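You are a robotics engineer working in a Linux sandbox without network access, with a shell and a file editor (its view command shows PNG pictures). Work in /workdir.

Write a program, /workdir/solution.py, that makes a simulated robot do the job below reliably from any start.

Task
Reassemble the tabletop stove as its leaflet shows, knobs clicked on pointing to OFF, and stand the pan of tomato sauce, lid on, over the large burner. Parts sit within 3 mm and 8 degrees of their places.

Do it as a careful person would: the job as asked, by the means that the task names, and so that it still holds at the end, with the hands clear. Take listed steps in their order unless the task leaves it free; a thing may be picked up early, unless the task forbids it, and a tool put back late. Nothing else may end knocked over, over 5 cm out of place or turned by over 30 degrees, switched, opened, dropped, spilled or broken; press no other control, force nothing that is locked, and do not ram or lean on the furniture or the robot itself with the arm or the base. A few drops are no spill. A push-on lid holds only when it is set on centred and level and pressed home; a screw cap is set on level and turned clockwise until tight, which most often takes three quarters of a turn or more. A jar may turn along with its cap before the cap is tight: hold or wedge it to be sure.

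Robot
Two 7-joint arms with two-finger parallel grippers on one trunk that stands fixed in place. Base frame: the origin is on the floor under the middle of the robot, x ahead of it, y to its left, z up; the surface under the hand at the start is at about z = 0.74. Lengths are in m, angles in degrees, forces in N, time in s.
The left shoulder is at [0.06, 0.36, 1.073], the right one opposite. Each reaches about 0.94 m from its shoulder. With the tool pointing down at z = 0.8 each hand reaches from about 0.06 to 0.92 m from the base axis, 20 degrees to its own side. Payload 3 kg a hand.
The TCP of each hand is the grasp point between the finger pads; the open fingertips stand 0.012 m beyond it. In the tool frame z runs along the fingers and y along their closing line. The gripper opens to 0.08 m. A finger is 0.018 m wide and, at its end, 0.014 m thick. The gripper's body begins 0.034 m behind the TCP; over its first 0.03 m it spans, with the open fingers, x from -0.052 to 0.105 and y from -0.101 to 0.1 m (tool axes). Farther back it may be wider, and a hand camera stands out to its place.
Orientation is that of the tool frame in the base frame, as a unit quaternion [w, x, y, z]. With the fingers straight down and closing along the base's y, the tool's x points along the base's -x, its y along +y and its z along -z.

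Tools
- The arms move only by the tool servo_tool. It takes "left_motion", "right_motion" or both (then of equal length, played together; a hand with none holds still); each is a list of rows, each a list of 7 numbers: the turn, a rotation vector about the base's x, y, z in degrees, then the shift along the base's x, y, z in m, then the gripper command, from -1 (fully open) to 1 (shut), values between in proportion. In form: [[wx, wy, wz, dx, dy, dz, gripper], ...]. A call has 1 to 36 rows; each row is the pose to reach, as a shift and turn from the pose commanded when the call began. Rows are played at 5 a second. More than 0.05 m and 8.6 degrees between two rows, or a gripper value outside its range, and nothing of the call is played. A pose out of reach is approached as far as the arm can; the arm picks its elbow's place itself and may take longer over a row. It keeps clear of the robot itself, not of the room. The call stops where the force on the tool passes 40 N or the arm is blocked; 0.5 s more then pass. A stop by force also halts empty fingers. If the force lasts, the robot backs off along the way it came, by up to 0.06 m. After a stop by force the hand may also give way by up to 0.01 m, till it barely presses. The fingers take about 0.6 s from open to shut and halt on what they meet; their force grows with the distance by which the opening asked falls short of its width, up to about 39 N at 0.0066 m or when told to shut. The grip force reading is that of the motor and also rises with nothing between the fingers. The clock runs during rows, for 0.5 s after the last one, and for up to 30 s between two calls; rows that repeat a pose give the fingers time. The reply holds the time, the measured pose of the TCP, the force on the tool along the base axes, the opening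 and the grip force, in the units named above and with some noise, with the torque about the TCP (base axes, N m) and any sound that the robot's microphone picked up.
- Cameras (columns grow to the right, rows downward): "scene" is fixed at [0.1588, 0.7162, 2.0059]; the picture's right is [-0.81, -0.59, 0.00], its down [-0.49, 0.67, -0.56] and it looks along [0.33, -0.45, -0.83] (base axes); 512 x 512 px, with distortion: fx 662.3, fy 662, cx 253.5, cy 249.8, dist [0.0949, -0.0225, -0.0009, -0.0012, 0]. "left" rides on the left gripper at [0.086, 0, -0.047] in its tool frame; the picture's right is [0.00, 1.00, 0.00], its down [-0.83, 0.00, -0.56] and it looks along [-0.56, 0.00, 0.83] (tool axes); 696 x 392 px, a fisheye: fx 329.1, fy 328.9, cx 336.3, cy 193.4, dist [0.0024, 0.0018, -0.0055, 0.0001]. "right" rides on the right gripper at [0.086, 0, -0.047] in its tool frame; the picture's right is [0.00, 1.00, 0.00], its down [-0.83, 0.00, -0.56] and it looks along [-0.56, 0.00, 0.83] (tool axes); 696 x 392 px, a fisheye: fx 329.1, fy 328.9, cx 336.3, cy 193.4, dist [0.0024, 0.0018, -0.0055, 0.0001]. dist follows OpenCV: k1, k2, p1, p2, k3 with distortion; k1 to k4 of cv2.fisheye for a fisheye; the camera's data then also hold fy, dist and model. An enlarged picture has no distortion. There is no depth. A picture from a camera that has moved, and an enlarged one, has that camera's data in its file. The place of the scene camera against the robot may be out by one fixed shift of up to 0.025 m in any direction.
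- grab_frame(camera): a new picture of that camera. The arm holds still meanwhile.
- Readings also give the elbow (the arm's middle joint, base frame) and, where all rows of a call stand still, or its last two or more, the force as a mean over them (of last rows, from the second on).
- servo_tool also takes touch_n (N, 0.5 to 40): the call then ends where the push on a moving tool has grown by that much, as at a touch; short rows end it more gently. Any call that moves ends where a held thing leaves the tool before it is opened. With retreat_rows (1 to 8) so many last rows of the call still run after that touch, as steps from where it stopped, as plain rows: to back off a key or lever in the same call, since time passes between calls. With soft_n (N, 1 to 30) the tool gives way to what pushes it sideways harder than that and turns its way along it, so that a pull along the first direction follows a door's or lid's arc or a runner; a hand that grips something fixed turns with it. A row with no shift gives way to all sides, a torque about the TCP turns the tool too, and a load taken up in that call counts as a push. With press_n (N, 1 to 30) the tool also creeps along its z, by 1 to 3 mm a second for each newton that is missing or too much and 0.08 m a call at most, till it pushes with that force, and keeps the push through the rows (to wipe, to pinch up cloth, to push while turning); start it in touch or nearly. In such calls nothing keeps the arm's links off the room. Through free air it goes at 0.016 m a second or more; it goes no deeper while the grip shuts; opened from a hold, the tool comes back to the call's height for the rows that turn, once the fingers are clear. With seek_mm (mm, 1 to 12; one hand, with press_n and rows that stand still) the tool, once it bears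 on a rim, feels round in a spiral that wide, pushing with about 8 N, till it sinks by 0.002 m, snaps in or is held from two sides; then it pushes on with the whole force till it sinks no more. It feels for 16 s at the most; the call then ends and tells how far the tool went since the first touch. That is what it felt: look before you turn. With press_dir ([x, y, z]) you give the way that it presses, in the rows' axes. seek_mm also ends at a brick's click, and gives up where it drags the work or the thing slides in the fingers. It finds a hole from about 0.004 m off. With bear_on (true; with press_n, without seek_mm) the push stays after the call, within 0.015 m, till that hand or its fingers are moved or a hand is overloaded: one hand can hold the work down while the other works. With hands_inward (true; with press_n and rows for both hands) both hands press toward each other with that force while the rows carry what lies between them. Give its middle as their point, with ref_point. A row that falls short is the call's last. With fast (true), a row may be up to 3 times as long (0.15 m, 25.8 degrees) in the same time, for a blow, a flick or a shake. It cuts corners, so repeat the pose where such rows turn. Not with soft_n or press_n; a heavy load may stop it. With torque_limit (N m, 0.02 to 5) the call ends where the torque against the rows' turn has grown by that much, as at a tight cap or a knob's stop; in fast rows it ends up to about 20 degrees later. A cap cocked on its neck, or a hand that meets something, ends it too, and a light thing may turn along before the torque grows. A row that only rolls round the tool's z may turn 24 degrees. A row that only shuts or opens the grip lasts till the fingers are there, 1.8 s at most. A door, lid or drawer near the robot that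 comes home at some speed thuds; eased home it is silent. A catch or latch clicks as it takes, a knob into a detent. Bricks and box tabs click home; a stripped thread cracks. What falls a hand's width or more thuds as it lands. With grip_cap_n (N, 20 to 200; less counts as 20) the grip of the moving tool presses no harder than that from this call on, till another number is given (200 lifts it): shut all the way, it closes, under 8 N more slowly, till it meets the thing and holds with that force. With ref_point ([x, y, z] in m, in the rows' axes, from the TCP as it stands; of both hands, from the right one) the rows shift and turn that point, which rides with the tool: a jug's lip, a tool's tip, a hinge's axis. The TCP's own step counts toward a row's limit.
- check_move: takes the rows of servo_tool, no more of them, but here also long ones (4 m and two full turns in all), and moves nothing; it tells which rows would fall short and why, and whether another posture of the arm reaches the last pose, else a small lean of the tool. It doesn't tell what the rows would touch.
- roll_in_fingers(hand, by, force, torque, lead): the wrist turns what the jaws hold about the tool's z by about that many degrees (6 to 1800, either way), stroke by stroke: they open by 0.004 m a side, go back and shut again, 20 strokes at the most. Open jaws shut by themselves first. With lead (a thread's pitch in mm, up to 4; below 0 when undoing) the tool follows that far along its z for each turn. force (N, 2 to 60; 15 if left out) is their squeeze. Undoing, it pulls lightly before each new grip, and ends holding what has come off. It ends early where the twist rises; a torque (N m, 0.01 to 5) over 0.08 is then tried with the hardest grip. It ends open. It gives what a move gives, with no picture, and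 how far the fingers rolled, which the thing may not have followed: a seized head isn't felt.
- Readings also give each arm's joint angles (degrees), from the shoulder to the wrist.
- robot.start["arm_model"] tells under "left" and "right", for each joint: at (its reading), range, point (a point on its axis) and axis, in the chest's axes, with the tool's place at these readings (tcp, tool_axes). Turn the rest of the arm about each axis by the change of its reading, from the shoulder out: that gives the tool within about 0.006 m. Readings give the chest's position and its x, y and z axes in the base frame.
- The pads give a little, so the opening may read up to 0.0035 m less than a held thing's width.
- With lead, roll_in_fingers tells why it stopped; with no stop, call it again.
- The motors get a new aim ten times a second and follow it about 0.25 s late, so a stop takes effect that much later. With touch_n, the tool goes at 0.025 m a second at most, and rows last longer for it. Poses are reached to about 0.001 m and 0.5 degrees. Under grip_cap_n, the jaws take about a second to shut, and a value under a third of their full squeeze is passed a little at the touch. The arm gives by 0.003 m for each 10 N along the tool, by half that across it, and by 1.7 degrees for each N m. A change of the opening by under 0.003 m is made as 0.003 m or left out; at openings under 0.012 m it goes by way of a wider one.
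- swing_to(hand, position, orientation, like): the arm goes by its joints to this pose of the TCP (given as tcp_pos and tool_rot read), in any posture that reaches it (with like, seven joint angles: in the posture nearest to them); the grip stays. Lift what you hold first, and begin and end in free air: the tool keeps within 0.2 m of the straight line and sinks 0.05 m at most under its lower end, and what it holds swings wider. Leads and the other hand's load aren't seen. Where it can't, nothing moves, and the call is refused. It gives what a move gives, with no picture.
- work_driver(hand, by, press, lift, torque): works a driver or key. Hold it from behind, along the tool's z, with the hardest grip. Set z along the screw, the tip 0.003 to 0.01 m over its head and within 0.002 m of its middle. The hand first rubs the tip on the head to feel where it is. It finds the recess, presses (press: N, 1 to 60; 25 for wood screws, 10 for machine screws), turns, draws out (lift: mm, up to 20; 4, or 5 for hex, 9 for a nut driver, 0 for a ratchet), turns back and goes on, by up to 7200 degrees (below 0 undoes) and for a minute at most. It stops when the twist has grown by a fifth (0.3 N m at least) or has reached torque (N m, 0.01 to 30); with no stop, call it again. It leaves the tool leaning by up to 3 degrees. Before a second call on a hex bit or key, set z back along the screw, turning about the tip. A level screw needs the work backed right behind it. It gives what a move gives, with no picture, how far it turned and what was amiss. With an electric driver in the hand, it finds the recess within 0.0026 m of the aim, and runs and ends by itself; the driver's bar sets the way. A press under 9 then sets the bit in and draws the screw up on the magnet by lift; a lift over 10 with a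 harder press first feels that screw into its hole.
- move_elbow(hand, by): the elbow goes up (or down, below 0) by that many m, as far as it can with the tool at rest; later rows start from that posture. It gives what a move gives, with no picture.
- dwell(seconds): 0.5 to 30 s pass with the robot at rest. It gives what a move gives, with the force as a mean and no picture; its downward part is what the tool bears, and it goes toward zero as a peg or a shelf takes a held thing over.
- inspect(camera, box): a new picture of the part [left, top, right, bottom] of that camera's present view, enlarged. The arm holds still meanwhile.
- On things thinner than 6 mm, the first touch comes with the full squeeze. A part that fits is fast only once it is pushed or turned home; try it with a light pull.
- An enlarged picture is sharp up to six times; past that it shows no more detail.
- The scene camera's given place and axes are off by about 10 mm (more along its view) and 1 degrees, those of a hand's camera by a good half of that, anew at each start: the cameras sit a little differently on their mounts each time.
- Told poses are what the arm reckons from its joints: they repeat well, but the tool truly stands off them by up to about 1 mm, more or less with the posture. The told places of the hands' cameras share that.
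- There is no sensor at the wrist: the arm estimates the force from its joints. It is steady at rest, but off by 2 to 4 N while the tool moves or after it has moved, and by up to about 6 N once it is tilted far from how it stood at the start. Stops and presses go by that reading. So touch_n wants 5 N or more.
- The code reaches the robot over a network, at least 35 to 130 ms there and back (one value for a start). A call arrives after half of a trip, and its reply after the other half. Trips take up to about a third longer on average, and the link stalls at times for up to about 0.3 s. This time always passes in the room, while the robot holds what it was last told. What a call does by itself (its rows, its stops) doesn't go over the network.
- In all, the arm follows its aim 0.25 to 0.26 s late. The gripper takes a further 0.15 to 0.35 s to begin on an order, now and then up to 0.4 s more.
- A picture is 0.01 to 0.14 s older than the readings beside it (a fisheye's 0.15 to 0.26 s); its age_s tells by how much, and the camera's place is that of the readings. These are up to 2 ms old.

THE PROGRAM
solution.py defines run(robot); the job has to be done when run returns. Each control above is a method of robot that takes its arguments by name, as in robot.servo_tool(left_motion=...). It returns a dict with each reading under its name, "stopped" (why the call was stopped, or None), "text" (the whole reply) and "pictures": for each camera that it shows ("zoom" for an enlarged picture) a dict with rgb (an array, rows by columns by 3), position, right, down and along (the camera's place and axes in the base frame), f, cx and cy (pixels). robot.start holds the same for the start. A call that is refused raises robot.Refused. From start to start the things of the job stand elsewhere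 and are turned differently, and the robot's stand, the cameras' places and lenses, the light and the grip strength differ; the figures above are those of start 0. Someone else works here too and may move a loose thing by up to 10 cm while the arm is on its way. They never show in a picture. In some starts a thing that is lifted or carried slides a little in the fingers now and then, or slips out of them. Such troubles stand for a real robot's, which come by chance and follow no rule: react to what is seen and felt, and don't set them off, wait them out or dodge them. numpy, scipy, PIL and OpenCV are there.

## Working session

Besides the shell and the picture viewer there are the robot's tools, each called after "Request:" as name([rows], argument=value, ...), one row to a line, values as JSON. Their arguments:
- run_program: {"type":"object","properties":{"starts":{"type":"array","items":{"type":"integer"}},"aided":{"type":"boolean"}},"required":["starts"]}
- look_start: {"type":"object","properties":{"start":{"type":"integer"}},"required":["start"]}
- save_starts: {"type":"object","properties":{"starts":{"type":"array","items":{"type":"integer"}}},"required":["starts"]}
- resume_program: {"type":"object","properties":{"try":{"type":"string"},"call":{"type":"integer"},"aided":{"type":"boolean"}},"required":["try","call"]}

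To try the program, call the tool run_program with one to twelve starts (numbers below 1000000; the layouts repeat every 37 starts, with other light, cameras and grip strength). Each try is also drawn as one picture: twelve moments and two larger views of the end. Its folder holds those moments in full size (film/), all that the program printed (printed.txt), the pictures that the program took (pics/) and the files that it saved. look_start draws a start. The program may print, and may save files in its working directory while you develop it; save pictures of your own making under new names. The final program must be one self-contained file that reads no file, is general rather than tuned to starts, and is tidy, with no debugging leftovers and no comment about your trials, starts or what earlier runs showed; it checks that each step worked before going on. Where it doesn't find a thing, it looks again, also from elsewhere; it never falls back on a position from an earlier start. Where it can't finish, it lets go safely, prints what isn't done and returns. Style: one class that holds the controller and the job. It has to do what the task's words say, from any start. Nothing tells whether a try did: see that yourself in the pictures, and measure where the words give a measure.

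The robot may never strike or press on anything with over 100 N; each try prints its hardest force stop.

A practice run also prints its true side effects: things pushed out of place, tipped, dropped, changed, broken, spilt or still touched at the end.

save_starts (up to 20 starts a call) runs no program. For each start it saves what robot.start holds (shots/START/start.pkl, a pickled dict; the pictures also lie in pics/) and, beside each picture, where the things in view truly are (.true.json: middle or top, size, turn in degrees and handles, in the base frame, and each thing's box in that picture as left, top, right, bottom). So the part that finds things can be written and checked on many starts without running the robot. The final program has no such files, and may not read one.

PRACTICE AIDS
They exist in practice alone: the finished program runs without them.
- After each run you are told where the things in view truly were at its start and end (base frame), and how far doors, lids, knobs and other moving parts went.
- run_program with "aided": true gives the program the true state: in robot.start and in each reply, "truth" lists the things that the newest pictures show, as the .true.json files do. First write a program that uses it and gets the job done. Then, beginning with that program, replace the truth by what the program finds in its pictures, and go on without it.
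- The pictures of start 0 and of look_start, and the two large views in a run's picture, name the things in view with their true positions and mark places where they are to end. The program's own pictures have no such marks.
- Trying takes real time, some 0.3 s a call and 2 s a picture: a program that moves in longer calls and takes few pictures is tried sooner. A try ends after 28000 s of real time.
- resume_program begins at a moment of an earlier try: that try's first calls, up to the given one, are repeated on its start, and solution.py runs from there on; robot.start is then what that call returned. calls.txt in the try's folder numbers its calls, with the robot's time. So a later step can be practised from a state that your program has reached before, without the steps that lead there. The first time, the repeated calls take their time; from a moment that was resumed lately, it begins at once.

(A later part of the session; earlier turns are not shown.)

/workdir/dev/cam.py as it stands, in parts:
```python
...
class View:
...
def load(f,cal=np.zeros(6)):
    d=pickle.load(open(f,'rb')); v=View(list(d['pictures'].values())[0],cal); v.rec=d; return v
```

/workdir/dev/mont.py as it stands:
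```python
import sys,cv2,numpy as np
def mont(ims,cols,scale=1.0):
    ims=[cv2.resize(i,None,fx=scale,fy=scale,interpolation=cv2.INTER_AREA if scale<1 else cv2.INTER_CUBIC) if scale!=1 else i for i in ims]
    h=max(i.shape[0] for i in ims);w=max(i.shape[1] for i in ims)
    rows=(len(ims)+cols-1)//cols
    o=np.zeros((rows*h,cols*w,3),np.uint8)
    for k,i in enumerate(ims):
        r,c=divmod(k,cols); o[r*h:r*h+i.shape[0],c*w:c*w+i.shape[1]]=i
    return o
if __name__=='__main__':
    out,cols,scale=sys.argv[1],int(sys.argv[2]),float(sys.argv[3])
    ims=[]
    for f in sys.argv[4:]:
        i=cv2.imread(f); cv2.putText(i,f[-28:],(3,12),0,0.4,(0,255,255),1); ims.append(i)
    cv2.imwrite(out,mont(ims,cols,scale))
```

Request:
run_program(starts=[1])

```text
start 1: the program ran to its end; ended at 53 s after 42 calls; force stops 1, the hardest at 40 N; side effects: none; picture: runs/007_start1/film.png
truly, at the start (base frame, m): tabletop stove middle [0.587, -0.126, 0.779], turned -90.0 degrees; mixer tube middle [0.737, 0.037, 0.755], turned -78.0 degrees; large burner crown middle [0.714, 0.334, 0.749], turned -74.0 degrees; large flame cap middle [0.788, -0.137, 0.745], turned -103.0 degrees; pan stand middle [0.611, 0.186, 0.766], turned -84.0 degrees; mixer tube middle [0.782, 0.076, 0.755], turned -111.0 degrees; medium burner crown middle [0.905, 0.33, 0.749], turned -125.0 degrees; medium flame cap middle [0.77, -0.238, 0.745], turned -71.0 degrees; pan stand middle [0.833, 0.191, 0.766], turned -69.0 degrees; mixer tube middle [0.825, -0.066, 0.755], turned -92.0 degrees; small burner crown middle [0.739, 0.434, 0.749], turned -54.0 degrees; small flame cap middle [0.794, -0.308, 0.745], turned -90.0 degrees; pan stand middle [0.568, 0.349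, 0.766], turned -88.0 degrees; small sauce pan middle [0.881, -0.492, 0.762], turned -107.0 degrees; pan lid middle [0.684, -0.444, 0.759], turned -92.0 degrees; control knob middle [0.552, -0.39, 0.752], turned -47.0 degrees
truly, at the end (base frame, m): tabletop stove middle [0.587, -0.126, 0.779], turned -90.0 degrees; mixer tube middle [0.737, 0.037, 0.755], turned -78.0 degrees; large burner crown middle [0.714, 0.334, 0.749], turned -74.0 degrees; large flame cap middle [0.788, -0.137, 0.745], turned -103.0 degrees; pan stand middle [0.611, 0.186, 0.766], turned -84.0 degrees; mixer tube middle [0.782, 0.076, 0.755], turned -111.0 degrees; medium burner crown middle [0.905, 0.33, 0.749], turned -125.0 degrees; medium flame cap middle [0.77, -0.238, 0.745], turned -71.0 degrees; pan stand middle [0.833, 0.191, 0.766], turned -69.0 degrees; mixer tube middle [0.825, -0.066, 0.755], turned -92.0 degrees; small burner crown middle [0.739, 0.434, 0.749], turned -54.0 degrees; small flame cap middle [0.794, -0.308, 0.745], turned -90.0 degrees; pan stand middle [0.568, 0.349, 0.766], turned -88.0 degrees; small sauce pan middle [0.881, -0.492, 0.762], turned -107.0 degrees; pan lid middle [0.684, -0.444, 0.759], turned -92.0 degrees; control knob middle [0.514, -0.272, 0.805], turned -90.0 degrees
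 None {'touch_n': 25} -> [-0.5 -0.2 -0.9] [ 0.5137 -0.2723  0.8176] [0.004, -0.002, 1.0, -0.002] F [-6.1, -3.7, 19.1] gap 0.0112 27.7 t 1.1 {'heard': 'snap'}
rel [ 0.  0. -3.] None {'touch_n': 25} -> [0. 0. 0.] [ 0.5137 -0.2723  0.8176] [0.004, -0.002, 1.0, -0.001] F [-11.6, -3.7, 27.0] gap 0.0112 27.4 t 1.2 {}
time_s: 38.9
left_tcp_pos: [0.3989, 0.5005, 1.0501]
left_tool_rot: [0.0, 0.001, 1.0, 0.0]
left_contact_force: [-0.7, 2.0, 0.3]
left_mean force: [-0.75, 1.85, 0.23]
left_moment: [-0.18, -0.11, -0.06]
left_finger_gap: 0.08
left_grip_force: 0.2
left_joint angles: [-5.6, -32.0, -16.1, 152.1, -9.9, 59.4, -14.4]
left_elbow: [-0.0421, 0.373, 1.3829]
right_tcp_pos: [0.5137, -0.2723, 0.8176]
right_tool_rot: [0.004, -0.002, 1.0, -0.001]
right_contact_force: [-11.6, -3.7, 27.0]
right_mean force: [-11.44, -3.72, 26.93]
right_moment: [0.04, 0.07, 0.31]
right_finger_gap: 0.0112
right_grip_force: 27.4
right_joint angles: [10.9, 15.4, 0.0, 144.4, -0.6, 19.8, 11.2]
right_elbow: [0.2211, -0.329, 1.3559]
right joints allow a turn about the tool's z of: [150.0, -260.0]
chest position: [-0.0008, -0.0, 1.073]
chest axes: [[1.0, 0.0, 0.0007], [0.0, 1.0, -0.0001], [-0.0007, 0.0001, 1.0]]
rel [0 0 0] None {} -> [-0.1  0.   0. ] [ 0.5136 -0.2723  0.8176] [0.004, -0.002, 1.0, -0.001] F [-11.4, -3.7, 26.8] gap 0.0112 28.0 t 1.1 {}
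rel [0 0 0] 0.025 {} -> [0. 0. 0.] [ 0.5136 -0.2723  0.8176] [0.004, -0.002, 1.0, -0.001] F [-0.1, 0.7, 0.9] gap 0.0252 0.0 t 2.0 {}
rel [ 0.  0. 40.] None {} -> [ 0.6  0.4 30.1] [ 0.5142 -0.2719  0.8477] [0.004, -0.002, 1.0, -0.001] F [-0.8, 0.7, -1.1] gap 0.0252 0.0 t 1.4 {}
rel [  0.   0. -25.] None {'touch_n': 6} -> [  0.1  -0.1 -17.7] [ 0.4199 -0.1998  0.7522] [-0.001, -0.002, 1.0, 0.0] F [-1.1, 1.1, 0.6] gap 0.0 0.1 t 1.6 {'stopped': 'stopped in row 6 (right hand): the force on the tool passed its limit at 40 N (the readings are from after the stop); the commanded pose is now the measured one', 'stops so far': '1, the hardest at 40 N', 'stopped in row 6 (right hand)': 'the force on the tool passed its limit at 40 N (the readings are from after the stop); the commanded pose is now the measured one'}
rel [0 0 0] None {} -> [ 0.  -0.1 -0.2] [ 0.4199 -0.1999  0.752 ] [0.0, -0.002, 1.0, 0.0] F [-1.2, 1.0, 0.4] gap 0.0 0.0 t 1.1 {'stops so far': '1, the hardest at 40 N'}
rel [ 0.  0. 30.] None {} -> [-0.3 -0.1 30.2] [ 0.4196 -0.2     0.7822] [0.0, -0.002, 1.0, 0.0] F [-1.8, 1.1, -0.2] gap 0.0 0.1 t 1.2 {'stops so far': '1, the hardest at 40 N'}
done
```

```bash
cd /workdir; d=$(ls -d runs/*_start1 | tail -1); cut -c1-400 $d/printed.txt | grep -v '^left\|^chest'; python3 dev/mont.py view/a.png 3 0.7 $d/k[1245]_zoom.png $d/k[03]_right.png
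```

```text
rel [0 0 0] 0.03 {} -> [0.  0.1 0. ] [ 0.552  -0.3897  0.8199] [-0.001, -0.357, 0.934, -0.002] F [-0.9, 0.0, 0.0] gap 0.0304 0.1 t 1.6 {}
rel [0 0 0] 0.03 {} -> [0. 0. 0.] [ 0.552  -0.3897  0.8199] [-0.001, -0.357, 0.934, -0.002] F [-0.9, 0.1, 0.0] gap 0.0304 0.1 t 1.1 {}
rel [0.3 0.  0. ] 0.03 {} -> [0. 0. 0.] [ 0.552  -0.3897  0.8199] [-0.001, -0.357, 0.934, -0.002] F [-0.8, 0.1, 0.1] gap 0.0304 0.2 t 1.2 {}
rel [0.3 0.  0. ] 0.03 {} -> [0. 0. 0.] [ 0.552  -0.3897  0.8199] [-0.001, -0.357, 0.934, -0.002] F [-0.8, 0.0, 0.2] gap 0.0304 0.0 t 1.2 {}
rel [0.3 0.  0. ] 0.03 {} -> [ 0.8  0.6 -0.1] [ 0.5528 -0.3891  0.8198] [-0.001, -0.357, 0.934, -0.002] F [-1.4, -0.2, 0.1] gap 0.0304 0.1 t 1.1 {}
rel [-0.3  0.   0. ] 0.03 {} -> [ 0.  -0.1  0.1] [ 0.5528 -0.3892  0.8199] [-0.001, -0.357, 0.934, -0.002] F [-1.3, -0.2, 0.1] gap 0.0304 0.1 t 1.2 {}
rel [-0.3  0.   0. ] 0.03 {} -> [-0.7 -0.3  0.2] [ 0.5521 -0.3895  0.8201] [-0.001, -0.357, 0.934, -0.002] F [-0.8, -0.3, 0.1] gap 0.0304 0.2 t 1.1 {}
rel [-0.3  0.   0. ] 0.03 {} -> [0. 0. 0.] [ 0.5521 -0.3895  0.8201] [-0.001, -0.357, 0.934, -0.002] F [-0.8, -0.3, -0.1] gap 0.0304 0.1 t 1.2 {}
rel [0.  0.5 0. ] 0.03 {} -> [0. 0. 0.] [ 0.5521 -0.3895  0.8201] [-0.001, -0.357, 0.934, -0.002] F [-0.8, -0.4, 0.0] gap 0.0304 0.0 t 1.1 {}
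rel [ 0.  -0.5  0. ] 0.03 {} -> [0. 0. 0.] [ 0.5521 -0.3895  0.8201] [-0.001, -0.357, 0.934, -0.002] F [-0.9, -0.4, 0.0] gap 0.0304 0.0 t 1.2 {}
rel [0 0 0] 0 {} -> [0.  0.  0.1] [ 0.5517 -0.3899  0.7657] [0.002, -0.357, 0.934, 0.001] F [-0.7, 1.1, 0.8] gap 0.0112 28.3 t 1.3 {}
rel [ 0.2  0.  -8. ] None {} -> [ 0.2 -0.1 -8.1] [ 0.5139 -0.2721  0.8319] [0.002, -0.003, 1.0, -0.001] F [-0.7, 0.5, 0.1] gap 0.0112 27.7 t 1.3 {}
rel [0.  0.1 0. ] None {} -> [0.  0.  0.1] [ 0.5139 -0.2721  0.832 ] [0.002, -0.003, 1.0, -0.001] F [-0.6, 0.7, 0.3] gap 0.0112 27.7 t 1.1 {}
rel [ 0.  0. -3.] None {'touch_n': 25} -> [-0.1  0.1 -2.8] [ 0.5138 -0.272   0.8292] [0.002, -0.003, 1.0, -0.001] F [-0.1, 0.8, 0.5] gap 0.0112 28.0 t 1.2 {}
rel [ 0.  0. -3.] None {'touch_n': 25} -> [-0.1  0.2 -3.8] [ 0.5137 -0.2718  0.8254] [0.002, -0.003, 1.0, -0.001] F [0.0, 0.3, 0.5] gap 0.0112 28.5 t 1.1 {}
rel [ 0.  0. -3.] None {'touch_n': 25} -> [ 0.3 -0.1 -2. ] [ 0.514  -0.2719  0.8234] [0.002, -0.003, 1.0, -0.001] F [-0.1, 0.3, 0.7] gap 0.0112 28.2 t 1.2 {}
rel [ 0.  0. -3.] None {'touch_n': 25} -> [-0.4  0.  -3.8] [ 0.5136 -0.2719  0.8196] [0.002, -0.003, 1.0, -0.001] F [-0.3, 0.4, 1.1] gap 0.0112 28.7 t 1.1 {}
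rel [ 0.  0. -3.] None {'touch_n': 25} -> [ 0.5 -0.1 -0.9] [ 0.5141 -0.272   0.8187] [0.002, -0.003, 1.0, -0.001] F [-1.3, 0.1, 5.9] gap 0.0112 28.3 t 1.2 {}
rel [ 0.  0. -3.] None {'touch_n': 25} -> [ 0.1 -0.1 -0.2] [ 0.5142 -0.2721  0.8185] [0.002, -0.003, 1.0, -0.002] F [-4.4, -0.7, 13.2] gap 0.0112 28.3 t 1.2 {}
rel [ 0.  0. -3.] None {'touch_n': 25} -> [-0.5 -0.2 -0.9] [ 0.5137 -0.2723  0.8176] [0.004, -0.002, 1.0, -0.002] F [-6.1, -3.7, 19.1] gap 0.0112 27.7 t 1.1 {'heard': 'snap'}
rel [ 0.  0. -3.] None {'touch_n': 25} -> [0. 0. 0.] [ 0.5137 -0.2723  0.8176] [0.004, -0.002, 1.0, -0.001] F [-11.6, -3.7, 27.0] gap 0.0112 27.4 t 1.2 {}
time_s: 38.9
right_tcp_pos: [0.5137, -0.2723, 0.8176]
right_tool_rot: [0.004, -0.002, 1.0, -0.001]
right_contact_force: [-11.6, -3.7, 27.0]
right_mean force: [-11.44, -3.72, 26.93]
right_moment: [0.04, 0.07, 0.31]
right_finger_gap: 0.0112
right_grip_force: 27.4
right_joint angles: [10.9, 15.4, 0.0, 144.4, -0.6, 19.8, 11.2]
right_elbow: [0.2211, -0.329, 1.3559]
right joints allow a turn about the tool's z of: [150.0, -260.0]
rel [0 0 0] None {} -> [-0.1  0.   0. ] [ 0.5136 -0.2723  0.8176] [0.004, -0.002, 1.0, -0.001] F [-11.4, -3.7, 26.8] gap 0.0112 28.0 t 1.1 {}
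rel [0 0 0] 0.025 {} -> [0. 0. 0.] [ 0.5136 -0.2723  0.8176] [0.004, -0.002, 1.0, -0.001] F [-0.1, 0.7, 0.9] gap 0.0252 0.0 t 2.0 {}
rel [ 0.  0. 40.] None {} -> [ 0.6  0.4 30.1] [ 0.5142 -0.2719  0.8477] [0.004, -0.002, 1.0, -0.001] F [-0.8, 0.7, -1.1] gap 0.0252 0.0 t 1.4 {}
rel [  0.   0. -25.] None {'touch_n': 6} -> [  0.1  -0.1 -17.7] [ 0.4199 -0.1998  0.7522] [-0.001, -0.002, 1.0, 0.0] F [-1.1, 1.1, 0.6] gap 0.0 0.1 t 1.6 {'stopped': 'stopped in row 6 (right hand): the force on the tool passed its limit at 40 N (the readings are from after the stop); the commanded pose is now the measured one', 'stops so far': '1, the hardest at 40 N', 'stopped in row 6 (right han
rel [0 0 0] None {} -> [ 0.  -0.1 -0.2] [ 0.4199 -0.1999  0.752 ] [0.0, -0.002, 1.0, 0.0] F [-1.2, 1.0, 0.4] gap 0.0 0.0 t 1.1 {'stops so far': '1, the hardest at 40 N'}
rel [ 0.  0. 30.] None {} -> [-0.3 -0.1 30.2] [ 0.4196 -0.2     0.7822] [0.0, -0.002, 1.0, 0.0] F [-1.8, 1.1, -0.2] gap 0.0 0.1 t 1.2 {'stops so far': '1, the hardest at 40 N'}
done
```

View /workdir/view/a.png

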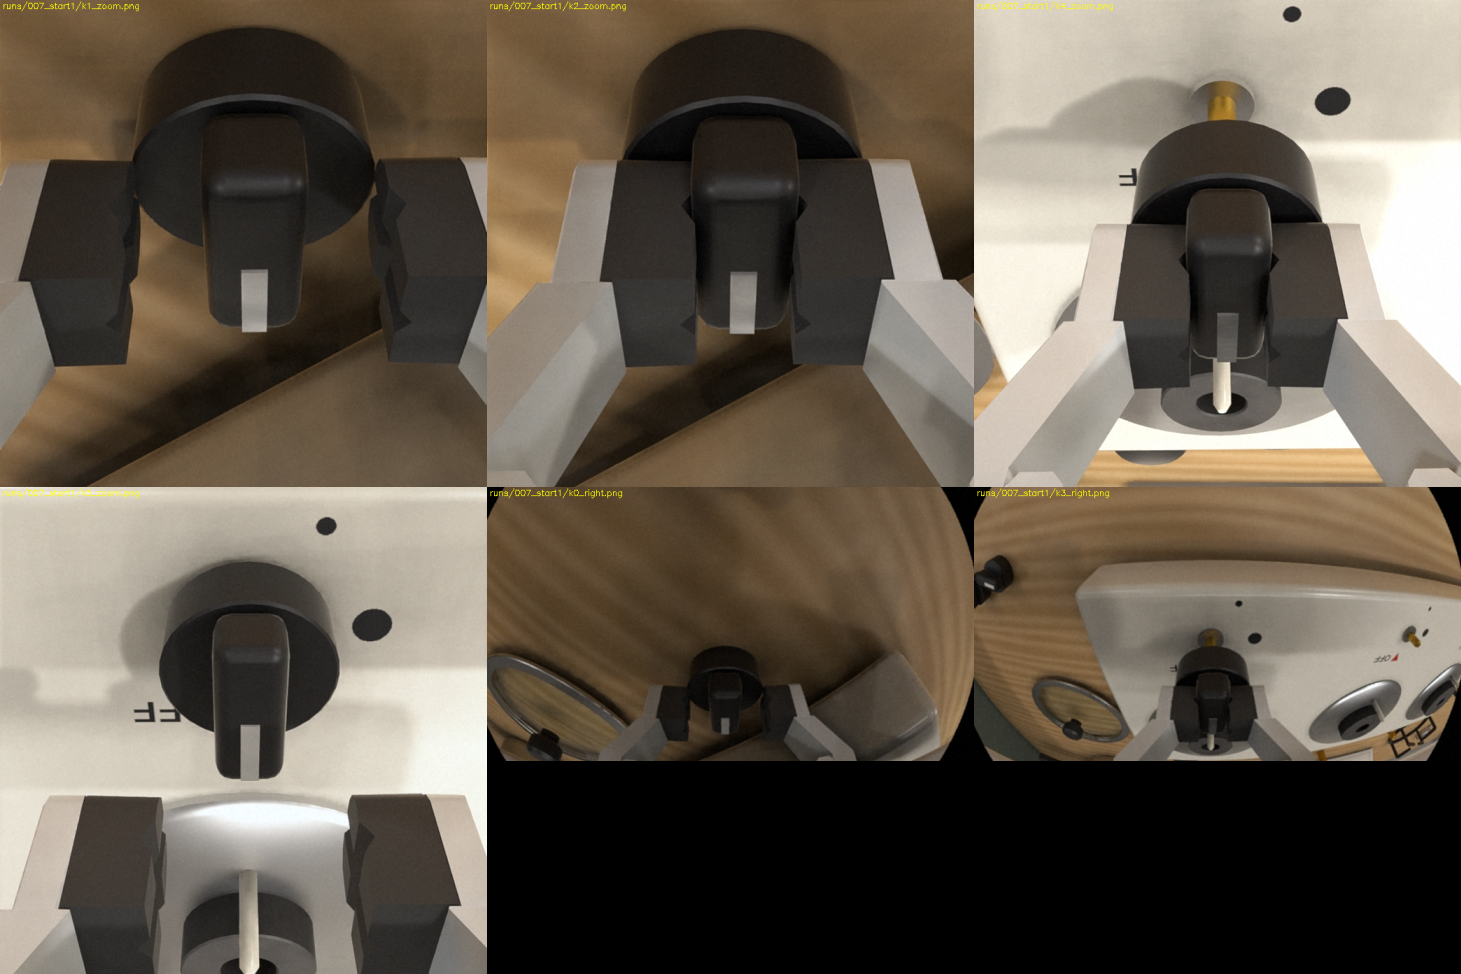

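```bash
cd /workdir; python3 - <<'E'
import sys,glob; sys.path.insert(0,'dev')
from cam import *
np.set_printoptions(suppress=True,precision=2,linewidth=200)
d=pickle.load(open(f'shots/1/start.pkl','rb'))
for h in ('right','left'):
    v=View(d['pictures'][h]); q=d[h+'_tool_rot']; R=Rot.from_quat([*q[1:],q[0]]).as_matrix(); print(h,R.T@(v.o0-d[h+'_tcp_pos'])*1000)
    for f in sorted(glob.glob(f'runs/005_start1/calz_{h}_*.pkl'))+(glob.glob('runs/006_start1/knob_0.pkl')+glob.glob('runs/006_start1/pan_0.pkl')+glob.glob('runs/007_start1/k[124].pkl') if h=='right' else glob.glob('runs/006_start1/crown*_0.pkl')):
        v=load(f); p,R=v.rec['pose']; print(f[-16:],p,R.T@(v.o0-p)*1000,(v.o0-p-R@[0.086,0,-0.047])*1000,Rot.from_matrix(R.T@v.R0).as_euler('xyz',degrees=True))
E
```

```text
right [ 87.    0.1 -46.7]
calz_right_0.pkl [ 0.53 -0.13  0.94] [ 86.6   0.3 -46.8] [-0.6  0.3 -0.2] [-34.28   0.01  89.96]
calz_right_1.pkl [ 0.48 -0.13  1.06] [ 86.6   0.7 -46.6] [-0.6  0.7 -0.4] [-34.27   0.02  89.96]
alz_right_10.pkl [ 0.53 -0.13  0.96] [ 86.62  -0.46 -46.47] [ 0.67  0.59 -0.29] [-34.2   -0.06  90.01]
alz_right_11.pkl [ 0.59 -0.12  1.04] [ 86.34  -0.3  -46.77] [ 0.28  0.35 -0.23] [-34.08   0.04  89.93]
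calz_right_2.pkl [ 0.55 -0.13  0.93] [ 87.03   0.37 -46.6 ] [-1.11  0.36 -0.02] [-34.35   0.06  89.99]
calz_right_3.pkl [ 0.47 -0.13  0.96] [ 86.54   0.38 -46.68] [-0.44  0.38 -0.44] [-34.23   0.    89.95]
calz_right_4.pkl [ 0.53 -0.11  0.97] [ 86.78   0.3  -46.99] [-0.27  0.78 -0.01] [-34.23   0.12  89.97]
calz_right_5.pkl [ 0.54 -0.11  0.97] [ 86.99   0.17 -46.77] [ 0.08  1.   -0.24] [-34.19   0.03  89.99]
calz_right_6.pkl [ 0.53 -0.14  0.97] [ 86.59   0.42 -46.56] [-0.7  -0.18 -0.44] [-34.29  -0.11  90.  ]
calz_right_7.pkl [ 0.54 -0.14  0.97] [ 85.87   0.28 -46.77] [-0.3   0.07 -0.23] [-34.21  -0.09  90.02]
calz_right_8.pkl [ 0.55 -0.13  0.97] [ 86.06  -0.36 -46.73] [ 0.23  0.28 -0.27] [-34.19  -0.02  90.04]
calz_right_9.pkl [ 0.54 -0.12  0.94] [ 86.64  -0.34 -46.66] [ 0.57  0.44 -0.34] [-34.11   0.05  89.97]
tart1/knob_0.pkl [ 0.6  -0.39  0.87] [ 86.59   0.59 -46.62] [-0.59  0.59 -0.37] [-34.29  -0.04  89.94]
start1/pan_0.pkl [ 0.78 -0.49  0.99] [ 86.81   0.56 -46.47] [-0.81  0.56 -0.53] [-34.27  -0.01  90.  ]
07_start1/k4.pkl [ 0.51 -0.27  0.84] [ 86.51   0.53 -46.65] [-0.51  0.52 -0.36] [-34.3    0.03  90.03]
07_start1/k2.pkl [ 0.55 -0.39  0.77] [ 86.77   0.17 -46.99] [-0.68 -0.38 -0.02] [-34.26  -0.09  89.85]
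07_start1/k1.pkl [ 0.55 -0.39  0.77] [ 86.77   0.17 -46.99] [-0.68 -0.38 -0.02] [-34.25  -0.08  89.86]
left [ 85.5    1.53 -48.4 ]
/calz_left_0.pkl [ 0.53 -0.13  0.94] [ 85.2    1.47 -48.6 ] [0.8  1.47 1.6 ] [-34.31  -0.01  89.93]
/calz_left_1.pkl [ 0.48 -0.13  1.06] [ 85.2    1.27 -48.37] [0.79 1.28 1.37] [-34.23   0.08  89.96]
/calz_left_2.pkl [ 0.55 -0.13  0.93] [ 85.95   1.8  -48.28] [0.49 1.79 1.18] [-34.26   0.02  90.03]
/calz_left_3.pkl [ 0.47 -0.13  0.96] [ 85.1    1.34 -48.17] [0.56 1.34 1.36] [-34.17   0.09  89.96]
/calz_left_4.pkl [ 0.53 -0.14  0.97] [ 84.76   0.75 -48.2 ] [0.22 1.43 1.2 ] [-34.26  -0.02  89.94]
/calz_left_5.pkl [ 0.53 -0.11  0.97] [ 86.55   1.14 -48.39] [0.53 1.15 1.39] [-34.23   0.02  89.97]
/calz_left_6.pkl [ 0.54 -0.11  0.97] [ 87.17  -0.06 -47.9 ] [0.14 1.16 0.9 ] [-34.22   0.09  90.02]
/calz_left_7.pkl [ 0.55 -0.12  0.97] [ 86.5   -1.09 -48.48] [-0.12  1.2   1.48] [-34.1   -0.05  89.99]
/calz_left_8.pkl [ 0.54 -0.13  0.94] [ 85.71  -1.43 -48.35] [-0.05  1.45  1.36] [-34.15  -0.03  89.89]
/calz_left_9.pkl [ 0.53 -0.12  0.96] [ 85.42  -1.11 -48.26] [-0.02  1.48  0.98] [-34.17  -0.16  89.94]
rown_small_0.pkl [0.79 0.43 0.87] [ 85.41   1.16 -48.48] [0.59 1.17 1.47] [-34.27   0.01  89.92]
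own_medium_0.pkl [0.89 0.33 0.88] [ 85.38   1.2  -47.98] [0.43 1.2  1.08] [-34.28   0.04  89.95]
rown_large_0.pkl [0.76 0.33 0.87] [ 85.5    1.37 -48.1 ] [0.5  1.38 1.1 ] [-34.33   0.01  89.99]
```

```bash
cd /workdir; ls; ls dev runs view | head -150; cat dev/base.py dev/cam.py
```

```text
dev
pics
runs
shots
solution.py
start0
view
dev:
ba.py
base.py
cam.py
conv.py
geo1.py
geo2.py
geo3.py
geo4.py
mont.py
shape.py

runs:
003_start0
004_start0
005_start1
006_start1
007_start1

view:
a.png
b.png
import numpy as np, cv2, pickle, time
from scipy.spatial.transform import Rotation as Rot
def down(yaw=0.,pitch=0.,roll=0.):
    R0=np.diag([-1.,1,-1])
    return Rot.from_euler('z',yaw,degrees=True).as_matrix()@Rot.from_euler('y',pitch,degrees=True).as_matrix()@Rot.from_euler('x',roll,degrees=True).as_matrix()@R0
class B:
    def __init__(s,robot):
        s.r=robot; s.st=dict(robot.start); s.g={'left':-1,'right':-1}; s.n=0
    def pose(s,h):
        q=s.st[h+'_tool_rot']; return np.array(s.st[h+'_tcp_pos']),Rot.from_quat([q[1],q[2],q[3],q[0]]).as_matrix()
    def upd(s,r):
        for k,v in r.items(): s.st[k]=v
        return r
    def move(s,h,p=None,R=None,g=None,step=0.045,hold=0,**kw):
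        p0,R0=s.pose(h)
        p=p0 if p is None else np.array(p,float); R=R0 if R is None else R
        if g is not None: s.g[h]=g
        w=Rot.from_matrix(R@R0.T).as_rotvec(degrees=True); d=p-p0
        n=int(max(1,np.ceil(np.linalg.norm(d)/step),np.ceil(np.linalg.norm(w)/8)))
        rows=[[*(w*k/n),*(d*k/n),s.g[h]] for k in range(1,n+1)]
        rows+= [rows[-1]]*hold
        rows=[[float(x) for x in r] for r in rows]
        r=s.upd(s.r.servo_tool(**{h+'_motion':rows},**kw))
        if r['stopped']: print('STOP',r['stopped'])
        return r
    def save(s,name,r):
        pickle.dump(r,open(name+'.pkl','wb'))
        for c,p in r.get('pictures',{}).items():
            cv2.imwrite(f'{name}_{c}.png',p['rgb'][...,::-1])
    def campose(s,h):
        p,R=s.pose(h)
        c,sn=0.8267,0.5626
        return p+R@np.array([0.086,0,-0.047]), R@np.array([[0,1,0],[-c,0,-sn],[-sn,0,c]]).T
    def zoom(s,h,P,rad,name):
        o,Rc=s.campose(h); q=Rc.T@(np.array(P)-o); d=np.linalg.norm(q)
        th=np.arccos(q[2]/d); u=q[:2]/max(1e-9,np.linalg.norm(q[:2]))*th*329.1+[336.3,193.4]
        r=rad/d*329
        box=[max(0,u[0]-r),max(0,u[1]-r),min(696,u[0]+r),min(392,u[1]+r)]
        try:
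            x=s.r.inspect(camera=h,box=[int(v) for v in box])
        except s.r.Refused as e:
            print('refused',name,box,e); return
        x['pose']=s.pose(h); x.pop('truth',None); s.save(name,x)
    def frame(s,h,name):
        x=s.r.grab_frame(camera=h); x['pose']=s.pose(h); s.save(name,x); return x
    def view(s,h,P,dist,yaw=0,pitch=0,off=0):
        """camera looks at P (off degrees from its axis toward the picture's top)"""
        R=down(yaw,pitch); a=np.radians(34.2-off)
        d=R@np.array([-np.sin(a),0,np.cos(a)])
        p=np.array(P)-d*dist-R@np.array([0.086,0,-0.047])
        r=s.move(h,p,R,hold=2)
        e=np.linalg.norm(s.pose(h)[0]-p)
        if e>0.003: print('short',e,P,yaw,pitch)
    def go(s,h,p,yaw,pitch=0,g=None,hold=4,**kw):
        if not hasattr(s,'ang'): s.ang={'left':np.zeros(2),'right':np.zeros(2)}
        p0,R0=s.pose(h); a0=s.ang[h]; a1=np.array([yaw,pitch],float); d=np.array(p)-p0
        if g is not None: s.g[h]=g
        n=int(max(1,np.ceil(np.linalg.norm(d)/0.045),np.ceil(np.linalg.norm(a1-a0)/8)))
        rows=[[*Rot.from_matrix(down(*(a0+(a1-a0)*k/n))@R0.T).as_rotvec(degrees=True),*(d*k/n),s.g[h]] for k in range(1,n+1)]
        rows+=[rows[-1]]*hold
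        r=s.upd(s.r.servo_tool(**{h+'_motion':[[float(x) for x in r] for r in rows]},**kw)); s.ang[h]=a1
        p1,R1=s.pose(h)
        if r["stopped"] or np.linalg.norm(p1-p)>0.002 or getattr(s,"verbose",0): print(h,"go",np.round(p,4),yaw,pitch,"err",np.round((p1-p)*1000,1),r[h+"_joint angles"],"F",r[h+"_contact_force"],"gap",r[h+"_finger_gap"],r[h+"_grip_force"],r["stopped"])
        return r
    def see(s,h,P,dist,yaw=0,pitch=0,off=0):
        R=down(yaw,pitch); a=np.radians(34.2-off)
        d=R@np.array([-np.sin(a),0,np.cos(a)])
        return s.go(h,np.array(P)-d*dist-R@np.array([0.086,0,-0.047]),yaw,pitch)
import numpy as np, cv2, pickle
from scipy.spatial.transform import Rotation as Rot
from scipy.optimize import least_squares
from scipy import ndimage
class View:
    def __init__(s,pic,cal=np.zeros(6)):
        s.pic=pic; s.rgb=pic['rgb']; s.fish=pic.get('model')=='fisheye'
        s.f=np.array([pic['f'],pic.get('fy',pic['f'])]); s.c=np.array([pic['cx'],pic['cy']])-((0.55,0.8) if s.fish else 0.5); s.k=np.array(pic.get('dist',np.zeros(4)))[:4]
        u,_,vt=np.linalg.svd(np.array([pic['right'],pic['down'],pic['along']]).T); s.R0=u@vt; s.o0=np.array(pic['position'],float)
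        s.set(cal)
    def set(s,cal):
        s.R=s.R0@Rot.from_rotvec(cal[3:6]).as_matrix(); s.o=s.o0+s.R0@cal[:3]; return s
    def project(s,P):
        q=(np.asarray(P)-s.o)@s.R
        if not s.fish: return q[...,:2]/q[...,2:]*s.f+s.c
        r=np.hypot(q[...,0],q[...,1])+1e-12; t=np.arctan2(r,q[...,2]); t2=t*t
        td=t*(1+t2*(s.k[0]+t2*(s.k[1]+t2*(s.k[2]+t2*s.k[3]))))
        return q[...,:2]*(td/r)[...,None]*s.f+s.c
    def ray(s,uv):
        m=(np.asarray(uv,float)-s.c)/s.f
        if s.fish:
            td=np.hypot(m[...,0],m[...,1])+1e-12; t=td.copy()
            for _ in range(6):
                t2=t*t; t=td/(1+t2*(s.k[0]+t2*(s.k[1]+t2*(s.k[2]+t2*s.k[3]))))
            d=np.concatenate([m*(np.sin(t)/td)[...,None],np.cos(t)[...,None]],-1)
        else:
            d=np.concatenate([m,np.ones(m.shape[:-1]+(1,))],-1); d/=np.linalg.norm(d,axis=-1,keepdims=True)
        return d@s.R.T
    def hit(s,uv,z):
        d=s.ray(uv); return s.o+d*((z-s.o[2])/d[...,2])[...,None]
def load(f,cal=np.zeros(6)):
    d=pickle.load(open(f,'rb')); v=View(list(d['pictures'].values())[0],cal); v.rec=d; return v
```

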